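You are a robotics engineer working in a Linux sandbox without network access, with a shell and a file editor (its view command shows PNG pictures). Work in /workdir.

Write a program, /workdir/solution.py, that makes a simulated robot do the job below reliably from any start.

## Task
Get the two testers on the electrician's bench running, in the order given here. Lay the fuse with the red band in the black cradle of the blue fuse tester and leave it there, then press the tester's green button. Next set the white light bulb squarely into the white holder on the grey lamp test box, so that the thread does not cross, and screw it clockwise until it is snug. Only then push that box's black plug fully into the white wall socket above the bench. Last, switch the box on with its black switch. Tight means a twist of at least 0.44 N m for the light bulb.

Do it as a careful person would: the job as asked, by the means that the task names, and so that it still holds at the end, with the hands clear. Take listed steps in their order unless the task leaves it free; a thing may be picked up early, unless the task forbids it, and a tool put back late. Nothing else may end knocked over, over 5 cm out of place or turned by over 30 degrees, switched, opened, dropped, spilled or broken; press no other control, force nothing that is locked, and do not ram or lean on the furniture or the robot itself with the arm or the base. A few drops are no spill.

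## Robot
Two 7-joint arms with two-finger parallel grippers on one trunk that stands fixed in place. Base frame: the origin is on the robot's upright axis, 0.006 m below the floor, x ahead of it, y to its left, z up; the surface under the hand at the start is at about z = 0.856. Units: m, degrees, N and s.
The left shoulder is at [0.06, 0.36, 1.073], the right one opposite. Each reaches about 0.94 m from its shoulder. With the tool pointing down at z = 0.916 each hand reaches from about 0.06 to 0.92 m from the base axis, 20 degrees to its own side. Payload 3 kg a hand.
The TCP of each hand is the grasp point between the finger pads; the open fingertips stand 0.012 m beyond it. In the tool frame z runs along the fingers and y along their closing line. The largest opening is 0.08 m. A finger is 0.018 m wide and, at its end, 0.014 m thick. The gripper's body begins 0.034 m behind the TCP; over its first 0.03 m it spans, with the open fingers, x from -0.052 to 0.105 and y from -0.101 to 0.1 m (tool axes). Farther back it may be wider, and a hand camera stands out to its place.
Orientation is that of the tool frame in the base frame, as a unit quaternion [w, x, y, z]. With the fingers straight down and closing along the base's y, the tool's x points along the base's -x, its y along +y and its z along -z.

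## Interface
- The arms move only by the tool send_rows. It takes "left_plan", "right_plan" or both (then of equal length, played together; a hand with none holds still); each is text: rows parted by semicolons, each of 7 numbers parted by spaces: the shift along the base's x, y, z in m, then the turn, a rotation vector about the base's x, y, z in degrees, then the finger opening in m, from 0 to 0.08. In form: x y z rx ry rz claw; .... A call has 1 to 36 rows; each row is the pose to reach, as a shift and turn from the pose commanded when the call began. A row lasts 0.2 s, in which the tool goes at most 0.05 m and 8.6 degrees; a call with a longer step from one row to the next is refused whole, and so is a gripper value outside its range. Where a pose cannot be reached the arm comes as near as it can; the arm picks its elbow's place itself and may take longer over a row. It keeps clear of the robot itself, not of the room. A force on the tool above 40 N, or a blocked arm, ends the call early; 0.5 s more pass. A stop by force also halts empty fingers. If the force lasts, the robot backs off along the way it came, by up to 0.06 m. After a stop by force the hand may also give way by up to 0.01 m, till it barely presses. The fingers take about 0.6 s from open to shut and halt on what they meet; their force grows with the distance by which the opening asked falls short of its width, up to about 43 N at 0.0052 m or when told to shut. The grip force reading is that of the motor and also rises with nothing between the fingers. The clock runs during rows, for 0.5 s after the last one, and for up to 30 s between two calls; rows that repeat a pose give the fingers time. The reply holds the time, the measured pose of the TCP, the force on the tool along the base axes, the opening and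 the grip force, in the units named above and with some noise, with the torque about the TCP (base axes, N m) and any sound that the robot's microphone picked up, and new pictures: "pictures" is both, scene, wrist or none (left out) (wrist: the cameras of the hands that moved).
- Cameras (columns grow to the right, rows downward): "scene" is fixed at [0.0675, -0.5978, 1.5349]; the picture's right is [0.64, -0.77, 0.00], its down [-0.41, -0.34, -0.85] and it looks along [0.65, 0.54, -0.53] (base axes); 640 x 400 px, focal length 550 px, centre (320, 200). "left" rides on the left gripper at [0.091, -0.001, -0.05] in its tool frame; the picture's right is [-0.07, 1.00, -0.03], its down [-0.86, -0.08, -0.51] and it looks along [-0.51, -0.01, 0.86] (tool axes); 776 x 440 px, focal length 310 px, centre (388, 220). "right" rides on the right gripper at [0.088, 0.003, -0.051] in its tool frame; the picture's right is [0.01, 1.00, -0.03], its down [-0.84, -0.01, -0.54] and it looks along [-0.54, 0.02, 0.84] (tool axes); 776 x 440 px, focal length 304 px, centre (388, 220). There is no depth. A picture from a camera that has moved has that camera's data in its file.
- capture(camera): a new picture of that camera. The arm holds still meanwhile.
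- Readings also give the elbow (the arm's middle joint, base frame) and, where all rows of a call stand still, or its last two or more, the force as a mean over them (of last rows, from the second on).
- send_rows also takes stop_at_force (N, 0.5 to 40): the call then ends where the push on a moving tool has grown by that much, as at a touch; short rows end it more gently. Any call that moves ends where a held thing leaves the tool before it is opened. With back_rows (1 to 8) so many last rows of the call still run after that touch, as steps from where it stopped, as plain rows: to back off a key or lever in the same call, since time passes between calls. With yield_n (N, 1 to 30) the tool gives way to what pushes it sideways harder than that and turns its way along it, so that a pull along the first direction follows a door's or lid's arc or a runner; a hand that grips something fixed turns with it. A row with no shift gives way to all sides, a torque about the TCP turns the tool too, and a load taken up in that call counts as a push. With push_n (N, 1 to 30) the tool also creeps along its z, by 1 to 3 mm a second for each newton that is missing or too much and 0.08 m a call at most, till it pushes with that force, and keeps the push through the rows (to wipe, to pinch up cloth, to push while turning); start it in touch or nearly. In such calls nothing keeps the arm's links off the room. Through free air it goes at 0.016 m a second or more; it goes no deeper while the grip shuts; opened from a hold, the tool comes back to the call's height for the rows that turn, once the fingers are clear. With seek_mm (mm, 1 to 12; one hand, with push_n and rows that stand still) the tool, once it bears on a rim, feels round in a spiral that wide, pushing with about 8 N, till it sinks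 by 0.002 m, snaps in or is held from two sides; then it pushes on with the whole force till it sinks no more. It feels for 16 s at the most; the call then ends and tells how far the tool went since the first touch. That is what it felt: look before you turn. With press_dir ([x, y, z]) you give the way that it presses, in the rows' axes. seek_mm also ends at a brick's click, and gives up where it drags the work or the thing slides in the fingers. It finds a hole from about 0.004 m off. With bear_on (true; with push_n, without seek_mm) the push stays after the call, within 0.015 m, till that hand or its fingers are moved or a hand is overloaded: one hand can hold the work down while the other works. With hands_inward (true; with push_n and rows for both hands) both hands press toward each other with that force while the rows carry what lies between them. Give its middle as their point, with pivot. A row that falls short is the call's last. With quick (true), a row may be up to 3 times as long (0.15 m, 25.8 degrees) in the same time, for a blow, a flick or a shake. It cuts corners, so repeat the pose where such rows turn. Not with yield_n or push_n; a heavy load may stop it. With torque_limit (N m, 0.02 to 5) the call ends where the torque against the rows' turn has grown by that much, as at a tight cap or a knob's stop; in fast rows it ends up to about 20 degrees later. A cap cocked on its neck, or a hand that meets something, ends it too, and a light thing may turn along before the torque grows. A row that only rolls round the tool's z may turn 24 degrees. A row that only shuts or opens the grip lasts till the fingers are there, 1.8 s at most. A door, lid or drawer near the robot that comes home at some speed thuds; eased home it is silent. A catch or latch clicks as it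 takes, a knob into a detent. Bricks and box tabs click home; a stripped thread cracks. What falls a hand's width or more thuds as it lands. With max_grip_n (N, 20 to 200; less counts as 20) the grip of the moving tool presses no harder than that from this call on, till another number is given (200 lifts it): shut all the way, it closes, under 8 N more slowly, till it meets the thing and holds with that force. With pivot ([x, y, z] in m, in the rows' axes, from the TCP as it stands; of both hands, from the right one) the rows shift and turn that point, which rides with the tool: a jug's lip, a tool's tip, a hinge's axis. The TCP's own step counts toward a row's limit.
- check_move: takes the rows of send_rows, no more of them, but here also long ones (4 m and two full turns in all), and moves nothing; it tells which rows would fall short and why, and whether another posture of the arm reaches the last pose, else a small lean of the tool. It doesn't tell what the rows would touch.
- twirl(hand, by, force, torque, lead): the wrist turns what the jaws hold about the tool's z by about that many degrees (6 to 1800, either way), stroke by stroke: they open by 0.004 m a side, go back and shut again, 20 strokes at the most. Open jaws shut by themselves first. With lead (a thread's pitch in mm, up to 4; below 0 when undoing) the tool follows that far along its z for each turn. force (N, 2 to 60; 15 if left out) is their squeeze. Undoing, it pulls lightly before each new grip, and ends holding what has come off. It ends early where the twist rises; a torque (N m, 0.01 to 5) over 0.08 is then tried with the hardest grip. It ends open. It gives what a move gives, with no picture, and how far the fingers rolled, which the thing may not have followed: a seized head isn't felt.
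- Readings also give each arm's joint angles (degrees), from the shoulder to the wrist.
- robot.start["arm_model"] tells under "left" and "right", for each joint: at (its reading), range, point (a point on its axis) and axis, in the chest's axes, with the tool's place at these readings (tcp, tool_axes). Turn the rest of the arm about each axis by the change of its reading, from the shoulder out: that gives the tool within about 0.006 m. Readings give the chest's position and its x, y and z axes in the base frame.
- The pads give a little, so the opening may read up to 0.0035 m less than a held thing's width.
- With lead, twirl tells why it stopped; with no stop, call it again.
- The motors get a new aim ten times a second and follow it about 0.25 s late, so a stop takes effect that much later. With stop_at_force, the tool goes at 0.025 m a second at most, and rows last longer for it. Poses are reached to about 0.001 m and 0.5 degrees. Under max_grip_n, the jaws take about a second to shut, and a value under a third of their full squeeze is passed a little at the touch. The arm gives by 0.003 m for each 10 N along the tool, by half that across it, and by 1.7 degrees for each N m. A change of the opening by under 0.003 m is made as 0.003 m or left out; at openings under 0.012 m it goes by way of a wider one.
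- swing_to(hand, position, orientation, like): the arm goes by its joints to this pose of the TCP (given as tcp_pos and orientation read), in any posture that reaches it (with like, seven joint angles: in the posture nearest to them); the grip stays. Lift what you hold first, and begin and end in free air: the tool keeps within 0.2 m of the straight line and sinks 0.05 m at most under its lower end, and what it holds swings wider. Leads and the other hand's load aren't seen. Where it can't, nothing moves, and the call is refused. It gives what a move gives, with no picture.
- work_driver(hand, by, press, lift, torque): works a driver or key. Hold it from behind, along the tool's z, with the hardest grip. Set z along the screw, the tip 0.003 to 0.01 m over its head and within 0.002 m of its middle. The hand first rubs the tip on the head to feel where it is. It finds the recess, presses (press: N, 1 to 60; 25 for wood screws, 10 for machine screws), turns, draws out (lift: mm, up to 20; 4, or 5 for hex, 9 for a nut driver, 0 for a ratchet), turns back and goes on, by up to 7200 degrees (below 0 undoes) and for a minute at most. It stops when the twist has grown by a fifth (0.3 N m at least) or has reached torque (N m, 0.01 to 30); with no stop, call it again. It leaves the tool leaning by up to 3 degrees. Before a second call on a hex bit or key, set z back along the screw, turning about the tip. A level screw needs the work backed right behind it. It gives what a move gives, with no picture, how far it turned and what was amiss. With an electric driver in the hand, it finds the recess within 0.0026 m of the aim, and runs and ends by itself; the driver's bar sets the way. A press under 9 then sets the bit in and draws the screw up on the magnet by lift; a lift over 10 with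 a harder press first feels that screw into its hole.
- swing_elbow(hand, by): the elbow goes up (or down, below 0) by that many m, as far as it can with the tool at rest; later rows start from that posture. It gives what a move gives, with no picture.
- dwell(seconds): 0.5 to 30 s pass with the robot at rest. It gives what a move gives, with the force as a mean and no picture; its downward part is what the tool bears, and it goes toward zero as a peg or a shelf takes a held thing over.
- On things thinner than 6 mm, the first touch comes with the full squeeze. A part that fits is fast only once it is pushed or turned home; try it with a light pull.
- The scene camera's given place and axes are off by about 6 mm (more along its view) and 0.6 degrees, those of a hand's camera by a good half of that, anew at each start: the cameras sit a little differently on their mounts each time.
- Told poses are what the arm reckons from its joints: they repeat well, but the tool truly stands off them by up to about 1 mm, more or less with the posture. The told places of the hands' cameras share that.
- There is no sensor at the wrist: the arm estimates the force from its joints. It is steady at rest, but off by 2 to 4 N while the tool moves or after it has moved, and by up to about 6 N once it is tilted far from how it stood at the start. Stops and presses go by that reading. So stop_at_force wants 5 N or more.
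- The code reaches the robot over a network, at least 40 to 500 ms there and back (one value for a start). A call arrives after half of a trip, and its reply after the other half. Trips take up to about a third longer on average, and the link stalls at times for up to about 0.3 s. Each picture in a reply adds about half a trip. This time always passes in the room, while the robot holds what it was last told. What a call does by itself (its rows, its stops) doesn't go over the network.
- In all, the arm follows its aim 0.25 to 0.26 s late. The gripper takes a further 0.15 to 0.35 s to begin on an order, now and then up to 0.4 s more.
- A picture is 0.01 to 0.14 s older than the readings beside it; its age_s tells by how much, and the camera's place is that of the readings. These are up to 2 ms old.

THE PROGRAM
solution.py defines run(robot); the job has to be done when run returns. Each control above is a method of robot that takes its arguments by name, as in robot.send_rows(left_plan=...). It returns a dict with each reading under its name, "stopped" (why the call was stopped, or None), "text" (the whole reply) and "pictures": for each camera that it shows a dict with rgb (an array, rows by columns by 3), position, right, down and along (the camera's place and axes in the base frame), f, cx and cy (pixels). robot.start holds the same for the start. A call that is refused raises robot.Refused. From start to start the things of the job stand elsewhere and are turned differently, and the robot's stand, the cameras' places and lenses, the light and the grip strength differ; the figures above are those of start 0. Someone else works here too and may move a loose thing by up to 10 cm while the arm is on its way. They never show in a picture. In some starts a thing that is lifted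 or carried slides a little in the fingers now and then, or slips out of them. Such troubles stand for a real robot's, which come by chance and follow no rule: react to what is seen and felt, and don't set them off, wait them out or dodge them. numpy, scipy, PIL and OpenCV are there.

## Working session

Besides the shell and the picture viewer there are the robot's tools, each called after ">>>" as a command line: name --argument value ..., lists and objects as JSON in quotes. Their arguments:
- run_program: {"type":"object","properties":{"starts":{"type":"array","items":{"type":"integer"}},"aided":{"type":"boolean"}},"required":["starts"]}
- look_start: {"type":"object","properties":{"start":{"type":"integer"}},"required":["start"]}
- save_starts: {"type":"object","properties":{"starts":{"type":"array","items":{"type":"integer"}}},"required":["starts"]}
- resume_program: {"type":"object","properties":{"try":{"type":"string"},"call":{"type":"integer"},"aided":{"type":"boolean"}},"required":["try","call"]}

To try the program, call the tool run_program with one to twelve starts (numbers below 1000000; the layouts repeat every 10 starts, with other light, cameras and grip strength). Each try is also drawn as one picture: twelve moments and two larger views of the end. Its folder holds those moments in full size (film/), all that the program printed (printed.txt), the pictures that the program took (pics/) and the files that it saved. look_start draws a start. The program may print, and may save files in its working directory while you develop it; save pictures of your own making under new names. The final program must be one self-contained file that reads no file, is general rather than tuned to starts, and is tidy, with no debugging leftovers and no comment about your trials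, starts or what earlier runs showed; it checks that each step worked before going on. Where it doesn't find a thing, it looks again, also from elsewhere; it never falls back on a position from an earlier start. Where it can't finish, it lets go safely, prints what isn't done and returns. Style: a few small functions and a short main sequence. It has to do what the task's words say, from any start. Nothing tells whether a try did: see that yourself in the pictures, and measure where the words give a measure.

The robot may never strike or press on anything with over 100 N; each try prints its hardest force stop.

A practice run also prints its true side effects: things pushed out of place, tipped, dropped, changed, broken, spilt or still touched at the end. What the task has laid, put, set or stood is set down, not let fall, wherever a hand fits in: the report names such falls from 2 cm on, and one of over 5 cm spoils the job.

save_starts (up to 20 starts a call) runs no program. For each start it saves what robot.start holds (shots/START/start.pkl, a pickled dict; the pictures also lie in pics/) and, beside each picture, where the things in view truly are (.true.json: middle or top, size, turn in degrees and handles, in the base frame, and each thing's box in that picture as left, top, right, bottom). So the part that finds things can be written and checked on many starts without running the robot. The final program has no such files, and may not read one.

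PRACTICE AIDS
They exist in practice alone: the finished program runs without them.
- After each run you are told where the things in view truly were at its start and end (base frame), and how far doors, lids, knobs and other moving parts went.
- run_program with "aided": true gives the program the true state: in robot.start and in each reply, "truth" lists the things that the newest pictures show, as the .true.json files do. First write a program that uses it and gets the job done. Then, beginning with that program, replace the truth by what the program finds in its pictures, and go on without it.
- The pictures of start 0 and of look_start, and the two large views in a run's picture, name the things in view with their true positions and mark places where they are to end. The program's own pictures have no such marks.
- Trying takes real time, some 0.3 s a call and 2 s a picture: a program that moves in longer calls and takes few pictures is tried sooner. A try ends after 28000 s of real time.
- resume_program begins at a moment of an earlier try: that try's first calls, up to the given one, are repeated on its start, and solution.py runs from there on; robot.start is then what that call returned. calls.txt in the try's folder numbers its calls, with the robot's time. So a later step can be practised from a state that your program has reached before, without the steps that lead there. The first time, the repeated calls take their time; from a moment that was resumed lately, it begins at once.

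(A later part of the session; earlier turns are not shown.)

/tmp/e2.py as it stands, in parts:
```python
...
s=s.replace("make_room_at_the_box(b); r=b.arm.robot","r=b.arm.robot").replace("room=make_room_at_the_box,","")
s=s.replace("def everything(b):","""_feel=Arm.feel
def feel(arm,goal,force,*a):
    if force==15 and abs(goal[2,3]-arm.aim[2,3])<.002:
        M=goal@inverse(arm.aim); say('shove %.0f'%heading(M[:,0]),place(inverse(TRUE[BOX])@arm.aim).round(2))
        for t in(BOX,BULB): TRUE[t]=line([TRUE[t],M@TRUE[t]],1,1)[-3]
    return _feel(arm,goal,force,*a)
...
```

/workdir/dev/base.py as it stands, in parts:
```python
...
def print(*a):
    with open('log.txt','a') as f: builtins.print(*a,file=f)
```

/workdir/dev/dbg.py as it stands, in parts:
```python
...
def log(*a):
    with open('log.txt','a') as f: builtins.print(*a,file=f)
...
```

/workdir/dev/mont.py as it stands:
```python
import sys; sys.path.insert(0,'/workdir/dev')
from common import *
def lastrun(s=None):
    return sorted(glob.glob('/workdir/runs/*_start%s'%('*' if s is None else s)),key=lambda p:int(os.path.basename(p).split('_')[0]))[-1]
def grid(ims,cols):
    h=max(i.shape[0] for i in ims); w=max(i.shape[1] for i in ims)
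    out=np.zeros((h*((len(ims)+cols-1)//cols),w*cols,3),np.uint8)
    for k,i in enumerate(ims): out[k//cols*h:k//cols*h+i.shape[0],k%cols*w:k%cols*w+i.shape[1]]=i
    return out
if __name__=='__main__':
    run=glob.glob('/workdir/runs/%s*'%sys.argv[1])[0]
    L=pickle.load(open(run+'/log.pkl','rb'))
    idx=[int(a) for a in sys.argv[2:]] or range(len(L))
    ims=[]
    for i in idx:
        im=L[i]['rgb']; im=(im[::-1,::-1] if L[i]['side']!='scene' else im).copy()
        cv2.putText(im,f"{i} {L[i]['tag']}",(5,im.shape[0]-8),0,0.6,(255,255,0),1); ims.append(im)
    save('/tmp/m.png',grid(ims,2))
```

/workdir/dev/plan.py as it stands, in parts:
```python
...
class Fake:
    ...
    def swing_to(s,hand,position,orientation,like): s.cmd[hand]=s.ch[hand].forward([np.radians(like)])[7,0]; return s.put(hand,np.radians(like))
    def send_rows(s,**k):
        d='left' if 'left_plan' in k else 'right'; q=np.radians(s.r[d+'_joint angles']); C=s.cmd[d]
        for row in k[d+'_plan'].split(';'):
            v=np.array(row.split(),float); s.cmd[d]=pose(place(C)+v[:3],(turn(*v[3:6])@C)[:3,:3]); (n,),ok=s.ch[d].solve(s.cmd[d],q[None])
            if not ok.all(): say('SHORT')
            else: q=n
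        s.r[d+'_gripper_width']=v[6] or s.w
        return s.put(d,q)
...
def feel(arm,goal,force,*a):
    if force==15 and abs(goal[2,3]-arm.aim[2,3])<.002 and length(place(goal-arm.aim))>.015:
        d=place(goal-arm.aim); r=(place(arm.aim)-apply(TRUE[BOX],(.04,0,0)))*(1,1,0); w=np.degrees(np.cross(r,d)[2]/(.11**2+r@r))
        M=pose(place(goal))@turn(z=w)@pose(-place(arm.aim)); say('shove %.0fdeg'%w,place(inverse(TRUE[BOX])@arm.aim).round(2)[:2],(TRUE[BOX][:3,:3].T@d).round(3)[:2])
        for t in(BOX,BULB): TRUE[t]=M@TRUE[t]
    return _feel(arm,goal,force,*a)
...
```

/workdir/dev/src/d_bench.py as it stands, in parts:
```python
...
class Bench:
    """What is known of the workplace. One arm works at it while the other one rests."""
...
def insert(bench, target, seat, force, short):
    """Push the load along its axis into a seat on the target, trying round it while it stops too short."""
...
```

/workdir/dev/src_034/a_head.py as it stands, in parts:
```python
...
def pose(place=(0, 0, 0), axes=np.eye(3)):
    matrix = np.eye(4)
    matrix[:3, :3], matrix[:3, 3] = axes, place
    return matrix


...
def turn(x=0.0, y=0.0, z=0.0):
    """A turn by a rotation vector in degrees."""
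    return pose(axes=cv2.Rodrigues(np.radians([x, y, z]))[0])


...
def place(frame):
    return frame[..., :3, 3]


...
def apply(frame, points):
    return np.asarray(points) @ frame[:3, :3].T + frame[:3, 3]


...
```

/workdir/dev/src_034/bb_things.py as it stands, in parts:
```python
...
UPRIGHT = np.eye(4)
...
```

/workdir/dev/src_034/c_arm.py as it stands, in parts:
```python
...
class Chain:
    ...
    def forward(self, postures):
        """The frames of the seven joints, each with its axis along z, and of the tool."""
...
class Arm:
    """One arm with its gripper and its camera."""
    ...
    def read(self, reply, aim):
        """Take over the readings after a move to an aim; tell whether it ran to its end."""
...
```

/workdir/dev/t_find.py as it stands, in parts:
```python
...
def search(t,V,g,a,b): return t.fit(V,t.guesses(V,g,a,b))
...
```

```bash
cd /workdir && grep -n "passed its limit" runs/035_start*/log.txt | cut -c1-330; sed -n '/^#32 /,/^#39 /p' runs/035_start3/log.txt | sed 's/send_rows //; s/  */ /g' | cut -c1-230; cat dev/pics.py | head -20
```

```text
runs/035_start3/log.txt:36:!29 swing_to r t 60.9 [0.5928, -0.1902, 1.1708] F [0.2, -1.5, -1.1] M [0.31, 0.04, -0.24] w 0.08 q [-78, 34, 114, 118, -56, 71, 23] dq 61.0   stopped (right hand): the force on the tool passed its limit at 128 N (the readings are from after the stop); the commanded pose i
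runs/035_start3/log.txt:352:!268 send_rows r t 484.0 [0.7277, -0.6578, 1.0372] F [-4.8, 1.1, -1.3] M [0.63, -0.15, -0.47] w 0.0357 q [-94, 98, 89, 99, -162, 11, -117]  {'stop_at_force': 36}  stopped in row 4 (right hand): the force on the tool passed its limit at 56 N (the readings are from after the stop); the commande
runs/035_start6/log.txt:315:!223 swing_to r t 447.0 [0.7387, -0.4262, 1.0223] F [2.6, 0.2, -3.2] M [0.36, -0.34, 0.22] w 0.0536 q [-23, 20, 12, 125, 154, 65, -39] dq 5.5   stopped (right hand): the force on the tool passed its limit at 61 N (the readings are from after the stop); the commanded pose is
#32 [226] held plug sup 0.76 ev 31 err [-3.2 -0.7 -0.5] yaw 106 tilt 18.1 (true 106 19)
# slide [ 2.6 -0.5 -2.3] [ 5.4 -4.7 -0.9] w 0.036
# chose cost 1.2 head 33 lean 34 xz -0.5 -> head -11 lean 75 xz 1.0 gap 25 open 0.046
.227 swing_to r t 436.9 [0.7133, -0.618, 0.9049] F [-1.0, 1.0, -1.1] M [0.03, 0.08, -0.06] w 0.036 q [-86, 72, 72, 102, -54, 39, -18] dq 0.5 
!228 swing_to r t 437.9 [0.6977, -0.6677, 0.9055] F [0.7, 0.0, -1.2] M [0.21, -0.04, -0.1] w 0.036 q [-88, 71, 71, 99, -49, 41, -25] dq 3.5 click 
.229 swing_to r t 438.9 [0.6829, -0.7165, 0.9054] F [0.0, 2.8, -1.2] M [0.11, 0.04, -0.11] w 0.036 q [-90, 72, 72, 95, -46, 45, -31] dq 4.1 
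.230 swing_to r t 439.8 [0.6747, -0.7408, 0.9049] F [0.7, 3.1, -1.3] M [0.15, 0.0, -0.18] w 0.036 q [-91, 73, 72, 93, -45, 47, -34] dq 4.0 
.231 swing_to r t 440.8 [0.6744, -0.7422, 0.9622] F [0.7, 1.0, -1.8] M [0.24, -0.07, -0.2] w 0.036 q [-92, 69, 75, 92, -42, 51, -33] dq 4.6 
.232 swing_to r t 441.7 [0.6691, -0.7197, 1.0146] F [0.7, 0.9, -3.0] M [0.15, 0.12, -0.25] w 0.036 q [-95, 65, 80, 96, -41, 53, -30] dq 3.5 
.233 swing_to r t 442.7 [0.6627, -0.6975, 1.0678] F [0.2, 0.2, -3.6] M [0.06, -0.05, -0.23] w 0.036 q [-97, 62, 86, 98, -39, 56, -26] dq 2.8 
.234 swing_to r t 443.7 [0.6683, -0.6896, 1.0694] F [-0.1, 0.1, -1.9] M [0.23, 0.02, -0.23] w 0.036 q [-96, 59, 85, 100, -45, 54, -34] dq 3.2 
.235 swing_to r t 444.7 [0.6744, -0.6822, 1.0705] F [0.0, 0.1, -2.4] M [0.19, 0.01, -0.25] w 0.036 q [-96, 56, 84, 102, -52, 52, -42] dq 3.5 
.236 swing_to r t 445.8 [0.6805, -0.6738, 1.0721] F [0.3, -0.7, -2.2] M [0.34, -0.03, -0.23] w 0.036 q [-96, 54, 84, 104, -61, 48, -47] dq 2.8 
.237 swing_to r t 446.9 [0.6859, -0.6659, 1.0728] F [1.5, -1.2, -2.2] M [0.4, 0.26, -0.32] w 0.036 q [-96, 53, 84, 107, -70, 45, -52] dq 1.2 
.238 swing_to r t 447.9 [0.6915, -0.6581, 1.0749] F [-0.5, -0.5, -2.5] M [0.47, -0.05, -0.42] w 0.036 q [-95, 50, 82, 110, -80, 40, -57] dq 1.8 
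.239 swing_to r t 448.9 [0.6941, -0.6544, 1.075] F [0.7, -1.3, -1.9] M [0.48, 0.03, -0.42] w 0.036 q [-95, 46, 79, 111, -89, 33, -61] dq 3.3 
.240 swing_to r t 450.1 [0.6938, -0.6535, 1.0752] F [0.0, -0.4, -1.8] M [0.36, -0.06, -0.28] w 0.036 q [-95, 44, 77, 112, -101, 27, -63] dq 3.9 
.241 swing_to r t 451.3 [0.6935, -0.6528, 1.0749] F [1.3, -1.6, -0.3] M [0.55, 0.08, -0.35] w 0.036 q [-95, 44, 75, 112, -117, 22, -63] dq 3.4 
.242 swing_to r t 452.5 [0.6933, -0.6529, 1.0739] F [1.3, -0.4, -1.6] M [0.49, -0.07, -0.57] w 0.036 q [-95, 46, 75, 110, -134, 19, -63] dq 3.5 
.243 swing_to r t 453.7 [0.6929, -0.6525, 1.0735] F [0.1, -0.7, -3.0] M [0.7, -0.17, -0.49] w 0.036 q [-96, 50, 77, 109, -149, 16, -68] dq 2.1 
.244 swing_to r t 454.9 [0.6929, -0.6516, 1.074] F [0.3, 0.7, -2.2] M [0.65, -0.12, -0.51] w 0.036 q [-98, 59, 80, 108, -160, 13, -79] dq 1.3 
.245 swing_to r t 456.0 [0.7129, -0.6528, 1.034] F [-0.2, 0.6, -1.6] M [0.68, -0.23, -0.51] w 0.036 q [-95, 70, 80, 105, -160, 17, -90] dq 2.4 
.246 picture 46
#33 [246] held plug sup 0.55 ev 17 err [-0.8 0.7 1.5] yaw -95 tilt 90.2 (true -96 89)
# slide [-0.5 0. 0.7] [-0. 0.1 0.1] w 0.036
#34 [246] confirm wall socket sup 0.64 ev 51 err [-0.9 0.5 -1.5] yaw -4 tilt 0.0 (true -93 90)
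.247 r t 457.3 [0.7133, -0.6534, 1.0324] F [0.1, -0.2, -1.1] M [0.65, -0.05, -0.47] w 0.036 q [-94, 72, 80, 105, -159, 16, -92] 
!248 r t 460.4 [0.7222, -0.6533, 1.0333] F [-3.3, 1.2, -3.3] M [0.68, -0.27, -0.41] w 0.0357 q [-93, 73, 80, 103, -156, 15, -97] {'stop_at_force': 36} stopped in row 12 (right hand): the force on the tool changed by as much as was
.249 r t 461.6 [0.7126, -0.6535, 1.0311] F [0.4, 0.0, -0.8] M [0.79, -0.07, -0.54] w 0.0357 q [-95, 74, 80, 106, -158, 17, -96] 
.250 picture 47
#35 [250] held plug sup 0.57 ev 19 err [-2. 2. 2.2] yaw -96 tilt 81.9 (true -98 82)
# slide [-0.1 -0.3 -3.9] [ 0.7 -8.7 4.3] w 0.0357
#36 [250] confirm wall socket sup 0.62 ev 52 err [-0.1 0.5 -1.7] yaw -3 tilt 0.0 (true -93 90)
.251 r t 463.6 [0.7181, -0.6578, 1.0309] F [-0.2, 1.2, -2.1] M [0.39, -0.11, -0.66] w 0.0357 q [-97, 99, 89, 106, -164, 21, -120] 
!252 r t 466.3 [0.7232, -0.6579, 1.0331] F [-3.3, 1.5, -0.8] M [0.52, -0.1, -0.69] w 0.0354 q [-96, 97, 89, 104, -163, 20, -119] {'stop_at_force': 36} stopped in row 10 (right hand): the force on the tool changed by as much as was
.253 r t 467.5 [0.7153, -0.6562, 1.0309] F [-0.3, -0.5, -1.2] M [0.79, -0.04, -0.5] w 0.0354 q [-97, 98, 89, 106, -164, 20, -118] 
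.254 picture 48
#37 [254] held plug sup 0.63 ev 22 err [-2. 2. 2.2] yaw -96 tilt 86.9 (true -98 84)
# slide [-0.9 0.8 -1.5] [-3. -3. -2.] w 0.0354
#38 [254] confirm wall socket sup 0.67 ev 53 err [-0.4 0.8 -1.3] yaw -4 tilt 0.0 (true -93 90)
.255 r t 469.0 [0.7171, -0.656, 1.0323] F [-1.2, 1.0, -3.0] M [0.64, -0.3, -0.67] w 0.0354 q [-96, 99, 89, 104, -164, 17, -118] 
!256 r t 472.2 [0.7275, -0.6578, 1.0365] F [-1.8, 1.7, -2.3] M [0.6, -0.1, -0.79] w 0.0357 q [-94, 97, 89, 101, -162, 15, -118] {'stop_at_force': 36} stopped in row 13 (right hand): the force on the tool changed by as much as was 
.257 r t 473.5 [0.7203, -0.6559, 1.0349] F [-0.6, 0.5, -1.7] M [0.63, -0.11, -0.72] w 0.0357 q [-96, 98, 89, 102, -163, 14, -118] 
.258 picture 49
#39 [258] held plug sup 0.68 ev 17 err [-0.5 1. 3. ] yaw -94 tilt 83.2 (true -95 75)
"""python3 dev/pics.py RUN pic.. (fN = first picture of fit N) -> /tmp/m.png, upright, small"""
import sys; sys.path.insert(0,'/workdir/dev')
from mont import *
ims=[]
for a in sys.argv[1:]:
    if 'start' in a: d=glob.glob('/workdir/runs/%s*'%a)[0]; L=pickle.load(open(d+'/log.pkl','rb')); F=pickle.load(open(d+'/fits.pkl','rb')); continue
    for k in ([k for k,c in F[int(a[1:])][3]] if a[0]=='f' else [int(a)]):
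        im=L[k]['rgb']; im=cv2.resize(im[::-1,::-1] if L[k]['down'][2]>0 or (abs(L[k]['down'][2])<.3 and L[k]['down'][0]>0) else im,(466,264),interpolation=cv2.INTER_AREA)
        cv2.putText(im,f"{a} p{k} {L[k]['tag']}",(5,255),0,0.5,(255,255,0),1); ims.append(im)
save('/tmp/m.png',grid(ims,min(3,len(ims))))
```

```bash
cd /workdir && sed -n 1,45p runs/035_start3/log.txt | grep -v picture | sed 's/send_rows //; s/  */ /g; s/F \[.*\] w/w/' | cut -c1-170; sed -n 28,30p runs/035_start3/calls.txt | cut -c1-400
```

```text
## find_the_bench call 0 cpu 1
.1 l t 4.0 [0.3403, 0.4205, 1.2495] w 0.08 q [30, -68, -22, 143, -26, 86, 27] 
# calib left sup 0.66 ev 33 [-7. 1.7 -0.2]
.3 r t 5.7 [0.3405, -0.4198, 1.25] w 0.08 q [4, -61, -10, 144, -8, 80, -13] 
# calib right sup 0.66 ev 33 [0.4 1.6 2.6]
.5 r t 7.6 [0.3396, -0.5406, 1.2498] w 0.08 q [-4, -51, -20, 135, -11, 82, -9] 
.7 r t 9.7 [0.3398, -0.3697, 1.2494] w 0.08 q [3, -58, -3, 142, -3, 83, 2] 
.9 r t 11.9 [0.3401, -0.1998, 1.2498] w 0.08 q [12, -50, 14, 137, 6, 82, 9] 
#0 [10] fit wall socket sup 0.72 ev 146 err [-4.2 0.1 1.1] yaw 0 tilt 0.0 (true -93 90)
#1 [10] fit lamp test box sup 0.77 ev 369 err [-0.3 -1.3 0.1] yaw -4 tilt 0.0 (true -4 0)
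#2 [10] fit bulb sup 0.82 ev 272 err [ 1.3 -1.5 -0.2] yaw -90 tilt 0.2 (true -3 0)
#3 [10] fit plug sup 0.83 ev 215 err [-1.8 -1.3 0. ] yaw 113 tilt 12.8 (true 113 14)
.11 swing_to r t 29.9 [0.3447, -0.4007, 1.2623] w 0.08 q [21, -53, -14, 134, -17, 95, -2] dq 0.3 
.12 swing_to r t 31.7 [0.4066, -0.4113, 1.2496] w 0.08 q [-13, -43, 3, 133, 2, 81, -31] dq 1.0 
.13 swing_to r t 33.6 [0.4747, -0.5049, 1.2034] w 0.08 q [-51, -34, 23, 133, 24, 67, -62] dq 2.8 
.14 swing_to r t 35.4 [0.477, -0.6682, 1.1452] w 0.08 q [-78, -22, 34, 132, 40, 51, -88] dq 4.7 
.15 swing_to r t 37.5 [0.6975, -0.6934, 1.138] w 0.08 q [-35, 21, 0, 88, 36, 60, -79] dq 0.2 
.17 swing_to r t 39.8 [0.6929, -0.6493, 1.1155] w 0.08 q [-32, 14, -2, 108, 84, 53, -113] dq 0.5 
.18 swing_to r t 41.8 [0.6302, -0.6582, 1.0549] w 0.08 q [-33, 8, -1, 127, 130, 45, -147] dq 2.7 
.20 swing_to r t 44.6 [0.5752, -0.5715, 1.1416] w 0.08 q [-17, -14, -4, 136, 137, 20, -157] dq 2.4 
.21 swing_to r t 46.1 [0.4748, -0.4905, 1.1747] w 0.08 q [2, -37, -10, 146, 135, -6, -158] dq 9.4 
.22 swing_to r t 47.8 [0.4468, -0.2131, 1.1365] w 0.08 q [8, -30, 23, 142, 153, -18, -123] dq 8.9 
.23 swing_to r t 49.5 [0.5239, -0.0967, 1.1159] w 0.08 q [-11, -18, 48, 137, 118, 4, -90] dq 1.6 
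.24 swing_to r t 51.3 [0.4703, 0.0632, 1.0561] w 0.08 q [-21, -4, 68, 132, 76, 22, -50] dq 4.3 
.25 swing_to r t 53.2 [0.3464, 0.126, 1.0523] w 0.08 q [-41, 10, 95, 128, 32, 43, -8] dq 2.1 
.26 swing_to r t 55.0 [0.3088, 0.0833, 1.1199] w 0.08 q [-55, 23, 118, 123, -9, 65, 34] dq 2.4 
.27 swing_to r t 56.8 [0.3798, -0.0165, 1.2806] w 0.08 q [-71, 35, 143, 118, -50, 86, 74] dq 2.3 
.28 swing_to r t 58.8 [0.4951, -0.3016, 1.2371] w 0.08 q [-105, 60, 138, 136, -58, 75, 44] dq 0.7 
!29 swing_to r t 60.9 [0.5928, -0.1902, 1.1708] w 0.08 q [-78, 34, 114, 118, -56, 71, 23] dq 61.0 stopped (right hand): the force on the tool passed its limit at 128 N (t
#! FAILED the right arm was stopped on its way
## find_the_bench call 29 cpu 19
.30 l t 62.4 [0.3394, 0.4189, 1.2504] w 0.08 q [37, -66, -24, 139, -27, 93, 10] 
# calib left sup 0.66 ev 33 [-6.8 1.4 -0.9]
.32 r t 65.7 [0.3398, -0.4193, 1.2501] w 0.08 q [-119, 80, 151, 138, -42, 104, 29] 
# calib right sup 0.66 ev 33 [0.4 1.3 1.6]
.34 r t 68.3 [0.3402, -0.5391, 1.2503] w 0.08 q [-128, 85, 145, 134, -49, 105, 15] 
28 58.8 s swing_to
29 60.9 s swing_to
30 62.4 s send_rows
```

```bash
cd /workdir && cat > /tmp/y2.py <<'EOF'
import sys,re; sys.path.insert(0,'/workdir/dev')
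from replay import *
b=Bench(Fake()); c=b.arm.chain
print(np.degrees(c.low),np.degrees(c.high))
for q in ([-105, 60, 138, 136, -58, 75, 44],[-139, 85, 133, 154, -66, 64, 14]):
    F=c.forward([np.radians(q)]); print(place(F[:,0]).round(3)[[1,3,5,7]])
Q={'l':[],'r':[]}
for f in glob.glob('/workdir/runs/*/log.txt'):
    prev=None
    for l in open(f):
        m=re.search(r'swing_to (\w) .* q (\[[^]]*\]) dq ([\d.]+)',l)
        if m:
            if float(m[3])>14: print(f.split('/')[-2],l.split()[0],m[1],prev,m[2],m[3],'stop' if 'stopped' in l else '')
            else: Q[m[1]].append(eval(m[2]))
            prev=m[2]
        if 'REFUSED' in l: print(f.split('/')[-2],l[:150],re.findall(r'-?\d+(?=\.\d)',l.split("'like'")[-1]))
for k,v in Q.items(): print(k,len(v),np.min(v,0),np.max(v,0))
EOF
python3 /tmp/y2.py | cut -c1-260
```

```text
[-164.  -99. -164.    6. -164.  -33. -209.] [164.  99. 164. 163. 164. 179. 119.]
[[ 0.06  -0.36   1.073]
 [ 0.051 -0.609  1.284]
 [ 0.342 -0.365  1.385]
 [ 0.495 -0.3    1.233]]
[[ 0.06  -0.36   1.073]
 [-0.134 -0.609  1.157]
 [ 0.225 -0.531  1.294]
 [ 0.424 -0.5    1.195]]
027_start3 .24 r [14, -61, -28, 146, 72, 13, -104] [-9, -54, -22, 143, 63, 52, -89] 35.5 
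027_start3 .25 r [-9, -54, -22, 143, 63, 52, -89] [4, -60, -32, 148, 22, 52, -57] 38.3 
027_start3 .321 r [-51, 2, 5, 120, 26, 50, -57] [-53, -1, 3, 122, 70, 73, -106] 15.4 
022_start8 !19 r [22, 15, -26, 124, 38, 25, 5] [31, 24, -36, 121, 30, 22, 20] 26.0 stop
022_start8 !42 r [22, 23, -40, 116, 28, 42, 1] [30, 31, -46, 114, 22, 39, 14] 31.2 stop
022_start8 !93 r [21, 39, -40, 99, 28, 35, 0] [23, 40, -42, 100, 27, 33, 5] 39.8 stop
023_start0 .165 r [-5, 7, 30, 100, 5, 72, 4] [-10, 0, 28, 111, 27, 56, -34] 15.6 
023_start0 .282 r [24, -1, -11, 114, 20, 52, -34] [21, -3, -15, 118, 37, 49, -75] 16.8 
023_start0 .310 r [-13, 1, 33, 110, 1, 55, 7] [-16, -1, 29, 114, 20, 52, -34] 14.1 
026_start3 .23 r [14, -61, -28, 146, 72, 12, -104] [-9, -54, -22, 143, 63, 53, -89] 35.6 
026_start3 .24 r [-9, -54, -22, 143, 63, 53, -89] [4, -60, -32, 148, 21, 52, -56] 38.0 
035_start6 .20 r [-23, 40, 104, 127, -101, 129, 63] [-49, 49, 131, 123, -106, 124, 109] 39.5 
035_start6 .116 r [49, -5, -14, 140, -18, 25, 22] [46, -2, -9, 139, -44, 25, 61] 14.1 
035_start6 .117 r [46, -2, -9, 139, -44, 25, 61] [46, 0, -7, 138, -72, 25, 102] 23.9 
035_start6 .255 r [-5, 3, -8, 135, -2, 16, 4] [-5, 0, -8, 135, -4, 22, 0] 19.5 
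023_start9 77 swing_to REFUSED it found no way there; nothing moved {'hand': 'left', 'position': [0.36041495278897306, 0.2513180902666152, 0.9356413949630791], ' ['-103', '72', '105', '166', '-68', '66', '-12']
022_start6 35 swing_to REFUSED it found no way there; nothing moved {'hand': 'right', 'position': [0.35109038398630305, -0.2517345927590313, 1.2986102574789784], ['-5', '-69', '5', '151', '43', '64', '-54']
022_start6 .82 l [15, -5, 14, 114, 16, 69, -17] [20, 4, 20, 95, -1, 82, 25] 14.2 
026_start2 .290 r [-33, -8, 9, 111, 22, 59, -48] [-30, 3, 13, 116, 12, 24, -24] 14.1 
034_start6 .362 l [39, 11, 22, 131, 10, -23, -15] [34, 39, 7, 98, 2, -12, -29] 15.8 
023_start8 .32 r [-16, 16, 6, 121, -2, -16, 20] [-55, 3, 42, 126, -27, -11, 40] 31.6 
023_start8 .359 r [28, -6, -13, 126, 23, 44, -35] [32, -2, -2, 126, 6, 42, 11] 17.0 
023_start8 .360 r [32, -2, -2, 126, 6, 42, 11] [39, 1, 6, 127, -14, 40, 59] 28.4 
023_start8 .578 r [4, 0, -2, 135, 73, -1, -71] [1, -1, -4, 137, 36, -1, -38] 17.6 
023_start8 .731 r [-32, 48, 52, 115, -19, -10, -30] [-76, 29, 85, 145, -22, -11, -18] 19.3 
023_start8 .837 r [8, -3, 7, 126, -1, 50, -1] [14, -2, 15, 131, -18, 44, 42] 17.2 
023_start8 .838 r [14, -2, 15, 131, -18, 44, 42] [20, -2, 24, 136, -35, 38, 85] 22.6 
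035_start3 !29 r [-105, 60, 138, 136, -58, 75, 44] [-78, 34, 114, 118, -56, 71, 23] 61.0 stop
035_start3 .216 r [-66, -19, 108, 118, 43, 52, 7] [-88, 4, 139, 117, 29, 47, 17] 16.4 
035_start3 .365 r [14, 6, -47, 125, -50, 26, 27] [16, -1, -48, 137, -69, 11, 78] 18.9 
023_start2 .127 r [-95, 68, 98, 131, -21, 47, -30] [-142, 83, 140, 161, -24, 51, -12] 19.5 
023_start2 .415 r [21, -30, -11, 130, -23, 44, 29] [24, -50, -9, 134, -14, 53, 24] 23.2 
015_start7 .83 r [34, 4, -17, 132, -44, 30, 72] [28, 1, -18, 132, -19, 25, 31] 15.1 
021_start1 .340 r [37, 36, -43, 112, -6, 16, 34] [79, 55, -82, 130, 2, -14, 58] 14.8 
020_start2 .91 l [22, 1, 17, 132, 26, 43, -14] [28, 3, 22, 128, -2, 49, 36] 14.5 
020_start2 .133 l [24, 1, 15, 132, 26, 43, -14] [30, 2, 20, 128, -1, 49, 36] 14.9 
023_start3 .22 r [21, -52, -16, 154, 129, 8, -148] [19, -64, -22, 164, 95, 25, -121] 39.1 
023_start4 .27 r [92, 24, -76, 134, 41, -8, 12] [51, 45, -50, 103, 28, -12, 12] 19.3 
023_start4 .130 r [-12, 3, 46, 101, -30, 68, 44] [2, -1, 55, 101, -50, 69, 88] 36.9 
023_start4 .257 r [-11, -6, 51, 123, 58, 24, -75] [-5, 0, 18, 114, 32, 55, -79] 15.0 
023_start4 .304 r [6, 4, 1, 131, -113, 63, 6] [4, 0, 1, 127, -69, 58, -6] 27.1 
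023_start4 .359 r [-47, 58, 73, 113, -12, -6, -40] [-30, 56, 58, 106, -12, -14, -42] 16.7 
021_start4 .29 r [4, -2, 11, 124, 10, 53, 4] [7, -2, 17, 122, -12, 50, 47] 16.5 
021_start4 .278 r [5, 13, 27, 111, -53, 54, -55] [30, -2, 11, 102, -50, 82, -84] 15.4 
l 1461 [-115  -63  -68   59 -134  -23 -190] [ 87  82 143 170 160 146 114]
r 5535 [-158  -78 -157   39 -160  -30 -201] [149  91 158 170 160 137 117]
```

```bash
cd /workdir && ls runs/035_start3/film | head -20; python3 - <<'EOF'
import cv2,glob
f=sorted(glob.glob('/workdir/runs/035_start3/film/*'))
print([cv2.imread(x).shape for x in f if x.endswith(('png','jpg'))][:20])
EOF
```

```text
00_0s.png
01_48s.png
02_71s.png
03_122s.png
04_171s.png
05_237s.png
06_297s.png
07_411s.png
08_564s.png
09_774s.png
10_859s.png
11_995s.png
[(400, 640, 3), (400, 640, 3), (400, 640, 3), (400, 640, 3), (400, 640, 3), (400, 640, 3), (400, 640, 3), (400, 640, 3), (400, 640, 3), (400, 640, 3), (400, 640, 3), (400, 640, 3)]
```

View /workdir/runs/035_start3/film.png

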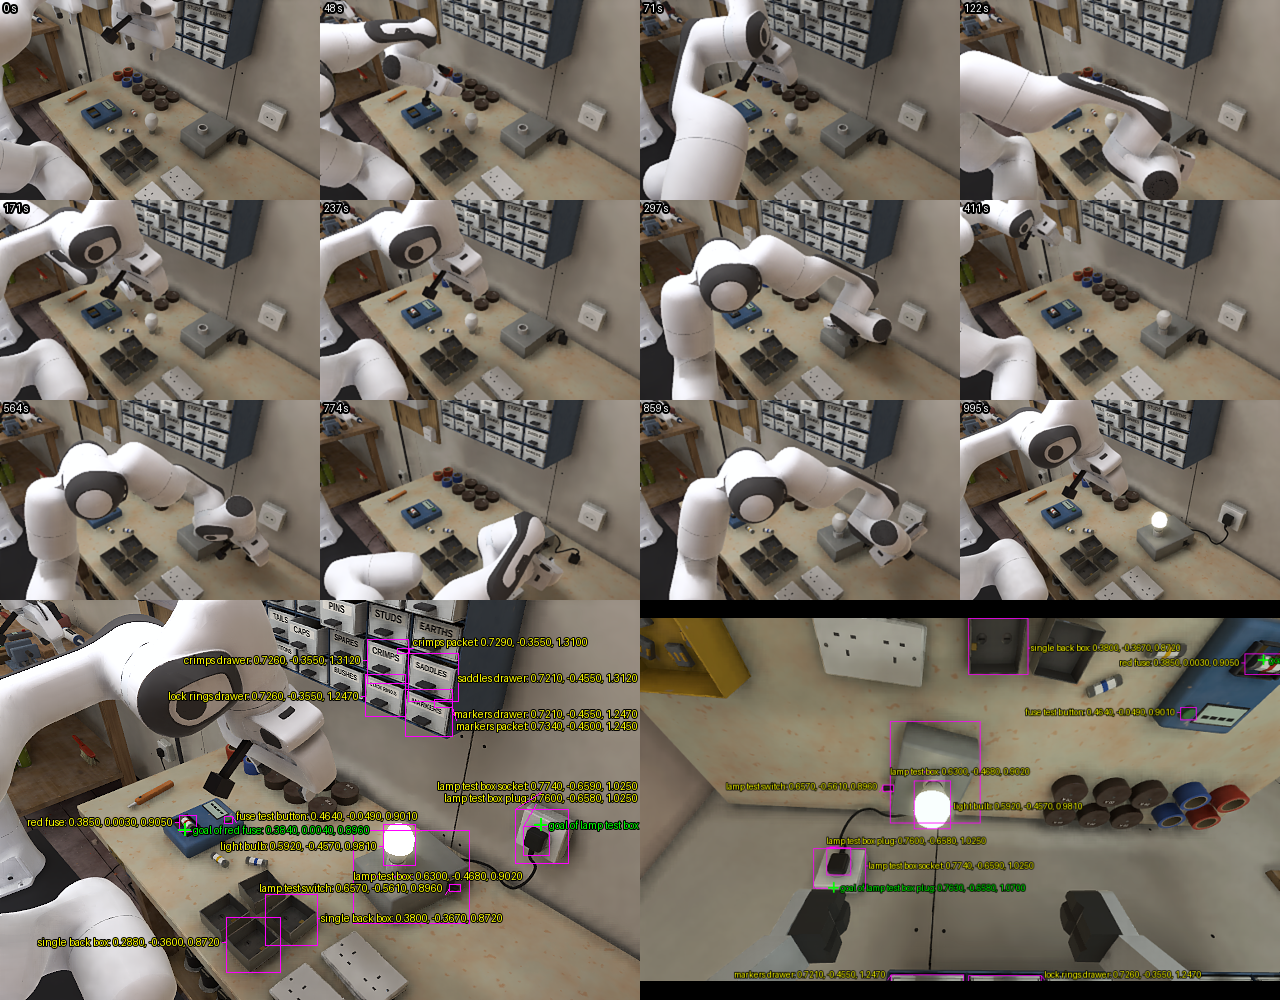

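```bash
cd /workdir; grep -l seek_mm dev/*.py dev/src*/* runs/*/log.txt | head; grep -h "'stop_at_force': 36" runs/0[123]*/log.txt | wc -l; for d in runs/0[123]*; do n=$(grep -c "'stop_at_force': 36" $d/log.txt 2>/dev/null); [ "${n:-0}" -gt 0 ] && echo -n "${d##*/}:$n "; done
```

```text
38
017_start5:1 020_start2:1 021_start1:1 021_start3:1 021_start4:1 022_start0:8 022_start1:1 022_start6:1 022_start7:2 023_start0:1 023_start4:1 023_start5:1 026_start2:8 026_start3:1 027_start3:1 035_start3:8 
```

```bash
cd /workdir && cat dev/restore.py | head -30; cat > dev/x_seek.py <<'EOF'


def run(robot):
    arm=Arm(robot,'right'); arm.opening=0
    d=apply(turn(z=-3),(1,0,0)); start=arm.aim
    def tell(w):
        robot.capture(camera='right'); t=TRUTH['lamp test box plug']; s=TRUTH['lamp test box socket']
        log('#',w,(apply(turn(z=3),np.subtract(t['centre'],s['centre']))*1000).round(1),t['yaw'],t.get('tilt'),'tool',(place(arm.tool-start)*1000).round(1))
    tell('start')
    arm.feel(pose(0.02*d)@start,7); tell('touch')
    r=robot.send_rows(right_plan='0 0 0 0 0 0 0;0 0 0 0 0 0 0',push_n=15,seek_mm=6,press_dir=d.tolist()); arm.read(r,UPRIGHT); log('#',r['text'][:700].replace('\n',' '),r['stopped']); tell('seek')
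    arm.feel(pose(0.03*d)@arm.tool,36); tell('push')
EOF
dev/mk dev/x_seek.py
```

```text
def restore(robot,runname,n):
    F=pickle.load(open(f'/workdir/runs/{runname}/fits.pkl','rb')); TH={t.name:t for t in globals().values() if isinstance(t,Thing)}; b=Bench(robot)
    L=pickle.load(open(f'/workdir/runs/{runname}/log.pkl','rb'))
    for kind,name,fr,V in F[:n+1]:
        if kind=='fit': b.frames[TH[name]]=fr
        if kind=='fit' and name=='wall socket': b.ground=raised(fr,-.17)
    k,cam=V[-1]; p=L[k]; r=p['reply']; w,x,y,z=r['right_orientation']; T=pose(r['right_tcp_pos'],Rotation.from_quat([x,y,z,w]).as_matrix())
    told=pose(p['position'],np.transpose([p[a] for a in('right','down','along')])); b.arm.mount_error=inverse(T)@cam@inverse(told)@T
    b.arm.aim=b.arm.tool
    if kind=='held': b.arm.load=TH[name],inverse(fr)@b.arm.tool; b.arm.opening=0
    return b
```

>>> resume_program --try "035_start3" --call 247 --aided true

```text
start 3: the program ran to its end; ended at 466 s after 7 calls; force stops 1, the hardest at 128 N; side effects: lamp tester plug is still touched; picture: runs/036_start3/film.png
truly, at the start (base frame, m): red fuse middle [0.545, -0.101, 0.864], turned -105.0 degrees; fuse cradle top [0.383, 0.004, 0.896], turned -95.0 degrees; fuse test button middle [0.464, -0.049, 0.9], slid to -0.0 (shut 0.0, open 0.004); lamp test box middle [0.656, -0.464, 0.902], turned -4.0 degrees; lamp test box plug middle [0.735, -0.589, 0.876], turned 113.0 degrees; lamp test box socket middle [0.774, -0.659, 1.025], turned -93.0 degrees; lamp test switch middle [0.7, -0.55, 0.884], turned to -0.0 degrees (shut 0.0, open 50.0); clips drawer middle [0.695, -0.454, 1.442], slid to 0.0253 (shut 0.0, open 0.128); glands drawer middle [0.701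, -0.354, 1.442], slid to 0.0254 (shut 0.0, open 0.128); earths drawer middle [0.721, -0.455, 1.377], slid to 0.0 (shut 0.0, open 0.128); saddles drawer middle [0.721, -0.455, 1.312], slid to -0.0 (shut 0.0, open 0.128); studs drawer middle [0.726, -0.355, 1.377], slid to 0.0 (shut 0.0, open 0.128); crimps drawer middle [0.726, -0.355, 1.312], slid to 0.0 (shut 0.0, open 0.128); crimps packet middle [0.729, -0.355, 1.31], turned -93.0 degrees; markers drawer middle [0.721, -0.455, 1.247], slid to -0.0 (shut 0.0, open 0.128); pins drawer middle [0.707, -0.254, 1.377], slid to 0.0252 (shut 0.0, open 0.128)
truly, at the end (base frame, m): red fuse middle [0.385, 0.003, 0.905], turned -96.0 degrees; fuse cradle top [0.384, 0.004, 0.896], turned -95.0 degrees; fuse test button middle [0.464, -0.049, 0.901], slid to -0.0 (shut 0.0, open 0.004); lamp test box middle [0.643, -0.495, 0.902], turned -20.0 degrees; lamp test box plug middle [0.755, -0.657, 1.025], turned -95.0 degrees; lamp test box socket middle [0.774, -0.659, 1.025], turned -93.0 degrees; lamp test box cord middle [0.756, -0.616, 0.897]; light bulb middle [0.605, -0.482, 0.981], turned 42.0 degrees; markers drawer middle [0.721, -0.455, 1.247], slid to -0.0 (shut 0.0, open 0.128); markers packet middle [0.734, -0.45, 1.245], turned -80.0 degrees; saddles packet middle [0.743, -0.456, 1.31], turned -89.0 degrees; saddles drawer middle [0.721, -0.455, 1.312], slid to -0.0 (shut 0.0, open 0.128); lock rings drawer middle [0.726, -0.355, 1.247], slid to 0.0 (shut 0.0, open 0.128); lock rings packet middle [0.746, -0.351, 1.245], turned -85.0 degrees; earths packet middle [0.743, -0.456, 1.375], turned -89.0 degrees; double socket plate middle [0.397, -0.542, 0.868], turned -97.0 degrees
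truly, parts that move: fuse test button slides from 0 (shut) to 4 (open) mm: -0 at the start, -0 to 3.1 on the way, -0 at the end; lamp test switch turns from 0 (shut) to 50 (open) degrees: -0 at the start, -0 to 50 on the way, 50 at the end; clips drawer slides from 0 (shut) to 128 (open) mm: 25.3 at the start, 25.3 to 25.3 on the way, 25.3 at the end; glands drawer slides from 0 (shut) to 128 (open) mm: 25.4 at the start, 25.4 to 25.4 on the way, 25.4 at the end; earths drawer slides from 0 (shut) to 128 (open) mm: 0 at the start, 0 to 0 on the way, 0 at the end; saddles drawer slides from 0 (shut) to 128 (open) mm: -0 at the start, -0 to -0 on the way, -0 at the end; studs drawer slides from 0 (shut) to 128 (open) mm: 0 at the start, 0 to 0 on the way, 0 at the end; crimps drawer slides from 0 (shut) to 128 (open) mm: 0 at the start, 0 to 0 on the way, 0 at the end
```

```bash
cd /workdir && cut -c1-900 runs/036*/log.txt | grep -v picture
```

```text
# start [-39.1   1.   -3. ] -95.0 89 tool [0. 0. 0.]
!2 send_rows r t 459.3 [0.7198, -0.6535, 1.0324] F [-0.9, 0.9, -1.1] M [0.59, -0.25, -0.64] w 0.036 q [-94, 74, 80, 104, -157, 16, -97]  {'stop_at_force': 7}  stopped in row 6 (right hand): the force on the tool changed by as much as was asked; the commanded pose now lies on the row's lin
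# touch [-33.1   1.3  -2. ] -95.0 89 tool [ 6.4 -0.1  0. ]
!4 send_rows r t 463.6 [0.7332, -0.6544, 1.0351] F [-0.5, 0.2, -1.7] M [0.44, -0.25, -0.64] w 0.036 q [-91, 73, 79, 101, -155, 15, -97]  {'push_n': 15, 'seek_mm': 6, 'press_dir': [0.9986295347545738, -0.052335956242943835, 0.0]}  stopped in row 2 (right hand): it sank and bears again, or is held from two sides; the commanded pose is now the measured one
# t: 463.6 left_tcp_pos: [0.3404, 0.4194, 1.2498] left_orientation: [0.13, -0.001, 0.992, -0.001] left_contact_force: [-0.2, -1.1, -1.7] left_mean force: [-0.06, -0.74, -0.5] left_moment: [-0.12, -0.18, 0.1] left_gripper_width: 0.08 left_grasp_force: 0.0 left_joint angles: [-0.7, -59.0, -7.5, 142.8, -5.1, 81.1, -5.2] left_elbow: [-0.1692, 0.368, 1.306] right_tcp_pos: [0.7332, -0.6544, 1.0351] right_orientation: [0.055, 0.794, -0.059, 0.603] right_contact_force: [-0.5, 0.2, -1.7] right_mean force: [-6.65, 0.8, -0.24] right_moment: [0.44, -0.25, -0.64] right_gripper_width: 0.036 right_grasp_force: 43.4 right_joint angles: [-91.2, 73.2, 79.2, 100.7, -155.3, 15.2, -96.9] right_elbow: [0.1352, -0.6 stopped in row 2 (right hand): it sank and bears again, or is held from two sides; the commanded pose is now the measured one
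# seek [-20.1   1.    0. ] -95.0 89 tool [19.8 -1.   2.7]
!6 send_rows r t 466.2 [0.7343, -0.6543, 1.0349] F [-3.9, 0.7, -0.1] M [0.54, -0.26, -0.53] w 0.0357 q [-91, 73, 79, 100, -155, 14, -97]  {'stop_at_force': 36}  stopped in row 8 (right hand): the force on the tool changed by as much as was asked; the commanded pose now lies on the row's lin
# push [-19.1   1.    0. ] -95.0 89 tool [20.9 -0.9  2.5]
```

```bash
cd /workdir && cat > dev/x_seek.py <<'EOF'


def run(robot):
    arm=Arm(robot,'right'); arm.opening=0
    d=apply(turn(z=-3),(1,0,0)); start=arm.aim
    def tell(w):
        robot.capture(camera='right'); t=TRUTH['lamp test box plug']; s=TRUTH['lamp test box socket']
        log('#',w,(apply(turn(z=3),np.subtract(t['centre'],s['centre']))*1000).round(1),t['yaw'],t.get('tilt'),'tool',(place(arm.tool-start)*1000).round(1))
    r=robot.send_rows(right_plan='0 0 0 0 0 0 0;0 0 0 0 0 0 0',push_n=30,seek_mm=6,press_dir=d.tolist()); arm.read(r,UPRIGHT); tell('seek')
    if 'snap' not in arm.sounds:
        rows=';'.join('0 0 0 0 %f %f 0'%(2.5*np.cos(a),2.5*np.sin(a)) for a in np.arange(24)*np.pi/6)
        r=robot.send_rows(right_plan=rows+';0 0 0 0 0 0 0',push_n=30,press_dir=d.tolist(),pivot=(0.025*d).tolist()); arm.read(r,UPRIGHT); tell('wiggle')
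    if 'snap' not in arm.sounds:
        arm.feel(pose(0.03*d)@arm.tool,39); tell('push')
EOF
dev/mk dev/x_seek.py
```

```text
(no output)
```

>>> resume_program --try "035_start3" --call 247 --aided true

```text
start 3: the program ran to its end; ended at 469 s after 4 calls; force stops 0; side effects: lamp tester plug is still touched; picture: runs/037_start3/film.png
truly, at the start (base frame, m): red fuse middle [0.545, -0.101, 0.864], turned -105.0 degrees; fuse cradle top [0.383, 0.004, 0.896], turned -95.0 degrees; fuse test button middle [0.464, -0.049, 0.9], slid to -0.0 (shut 0.0, open 0.004); lamp test box middle [0.656, -0.464, 0.902], turned -4.0 degrees; lamp test box plug middle [0.735, -0.589, 0.876], turned 113.0 degrees; lamp test box socket middle [0.774, -0.659, 1.025], turned -93.0 degrees; lamp test switch middle [0.7, -0.55, 0.884], turned to -0.0 degrees (shut 0.0, open 50.0); clips drawer middle [0.695, -0.454, 1.442], slid to 0.0253 (shut 0.0, open 0.128); glands drawer middle [0.701, -0.354, 1.442], slid to 0.0254 (shut 0.0, open 0.128); earths drawer middle [0.721, -0.455, 1.377], slid to 0.0 (shut 0.0, open 0.128); saddles drawer middle [0.721, -0.455, 1.312], slid to -0.0 (shut 0.0, open 0.128); studs drawer middle [0.726, -0.355, 1.377], slid to 0.0 (shut 0.0, open 0.128); crimps drawer middle [0.726, -0.355, 1.312], slid to 0.0 (shut 0.0, open 0.128); crimps packet middle [0.729, -0.355, 1.31], turned -93.0 degrees; markers drawer middle [0.721, -0.455, 1.247], slid to -0.0 (shut 0.0, open 0.128); pins drawer middle [0.707, -0.254, 1.377], slid to 0.0252 (shut 0.0, open 0.128)
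truly, at the end (base frame, m): red fuse middle [0.385, 0.003, 0.905], turned -96.0 degrees; fuse cradle top [0.384, 0.004, 0.896], turned -95.0 degrees; fuse test button middle [0.464, -0.049, 0.901], slid to -0.0 (shut 0.0, open 0.004); lamp test box middle [0.643, -0.495, 0.902], turned -20.0 degrees; lamp test box plug middle [0.76, -0.658, 1.025], turned -93.0 degrees; lamp test box socket middle [0.774, -0.659, 1.025], turned -93.0 degrees; lamp test box cord middle [0.76, -0.617, 0.897]; light bulb middle [0.605, -0.482, 0.981], turned 42.0 degrees; markers drawer middle [0.721, -0.455, 1.247], slid to -0.0 (shut 0.0, open 0.128); markers packet middle [0.734, -0.45, 1.245], turned -80.0 degrees; saddles packet middle [0.743, -0.456, 1.31], turned -89.0 degrees; saddles drawer middle [0.721, -0.455, 1.312], slid to -0.0 (shut 0.0, open 0.128); lock rings drawer middle [0.726, -0.355, 1.247], slid to 0.0 (shut 0.0, open 0.128); lock rings packet middle [0.746, -0.351, 1.245], turned -85.0 degrees; earths packet middle [0.743, -0.456, 1.375], turned -89.0 degrees; earths drawer middle [0.721, -0.455, 1.377], slid to 0.0 (shut 0.0, open 0.128)
truly, parts that move: fuse test button slides from 0 (shut) to 4 (open) mm: -0 at the start, -0 to -0 on the way, -0 at the end; lamp test switch turns from 0 (shut) to 50 (open) degrees: -0 at the start, -0 to -0 on the way, -0 at the end; clips drawer slides from 0 (shut) to 128 (open) mm: 25.3 at the start, 25.3 to 25.3 on the way, 25.3 at the end; glands drawer slides from 0 (shut) to 128 (open) mm: 25.4 at the start, 25.4 to 25.4 on the way, 25.4 at the end; earths drawer slides from 0 (shut) to 128 (open) mm: 0 at the start, 0 to 0 on the way, 0 at the end; saddles drawer slides from 0 (shut) to 128 (open) mm: -0 at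 the start, -0 to -0 on the way, -0 at the end; studs drawer slides from 0 (shut) to 128 (open) mm: 0 at the start, 0 to 0 on the way, 0 at the end; crimps drawer slides from 0 (shut) to 128 (open) mm: 0 at the start, 0 to 0 on the way, 0 at the end
```

```bash
cd /workdir && sed 's/{.*}//' runs/037*/log.txt | cut -c1-260 | grep -v picture; python3 dev/pics.py 035_start3 f30 f31 f32 46
```

```text
!1 send_rows r t 462.3 [0.7368, -0.6546, 1.0345] F [4.1, -0.5, -3.0] M [0.73, -0.32, -0.63] w 0.0357 q [-90, 71, 77, 98, -156, 11, -93]    stopped in row 2 (right hand): it sank and bears again, or is held from two sides; the commanded pose is now the measured
# seek [-17.1   1.1   0. ] -95.0 89 tool [23.4 -1.2  2.1]
!3 send_rows r t 468.3 [0.744, -0.6561, 1.0349] F [-30.2, 3.6, -2.9] M [0.47, -0.12, -0.68] w 0.0365 q [-88, 72, 77, 97, -154, 12, -97]   snap 
# wiggle [-14.    0.3   0. ] -93.0 90 tool [30.6 -2.7  2.5]
```

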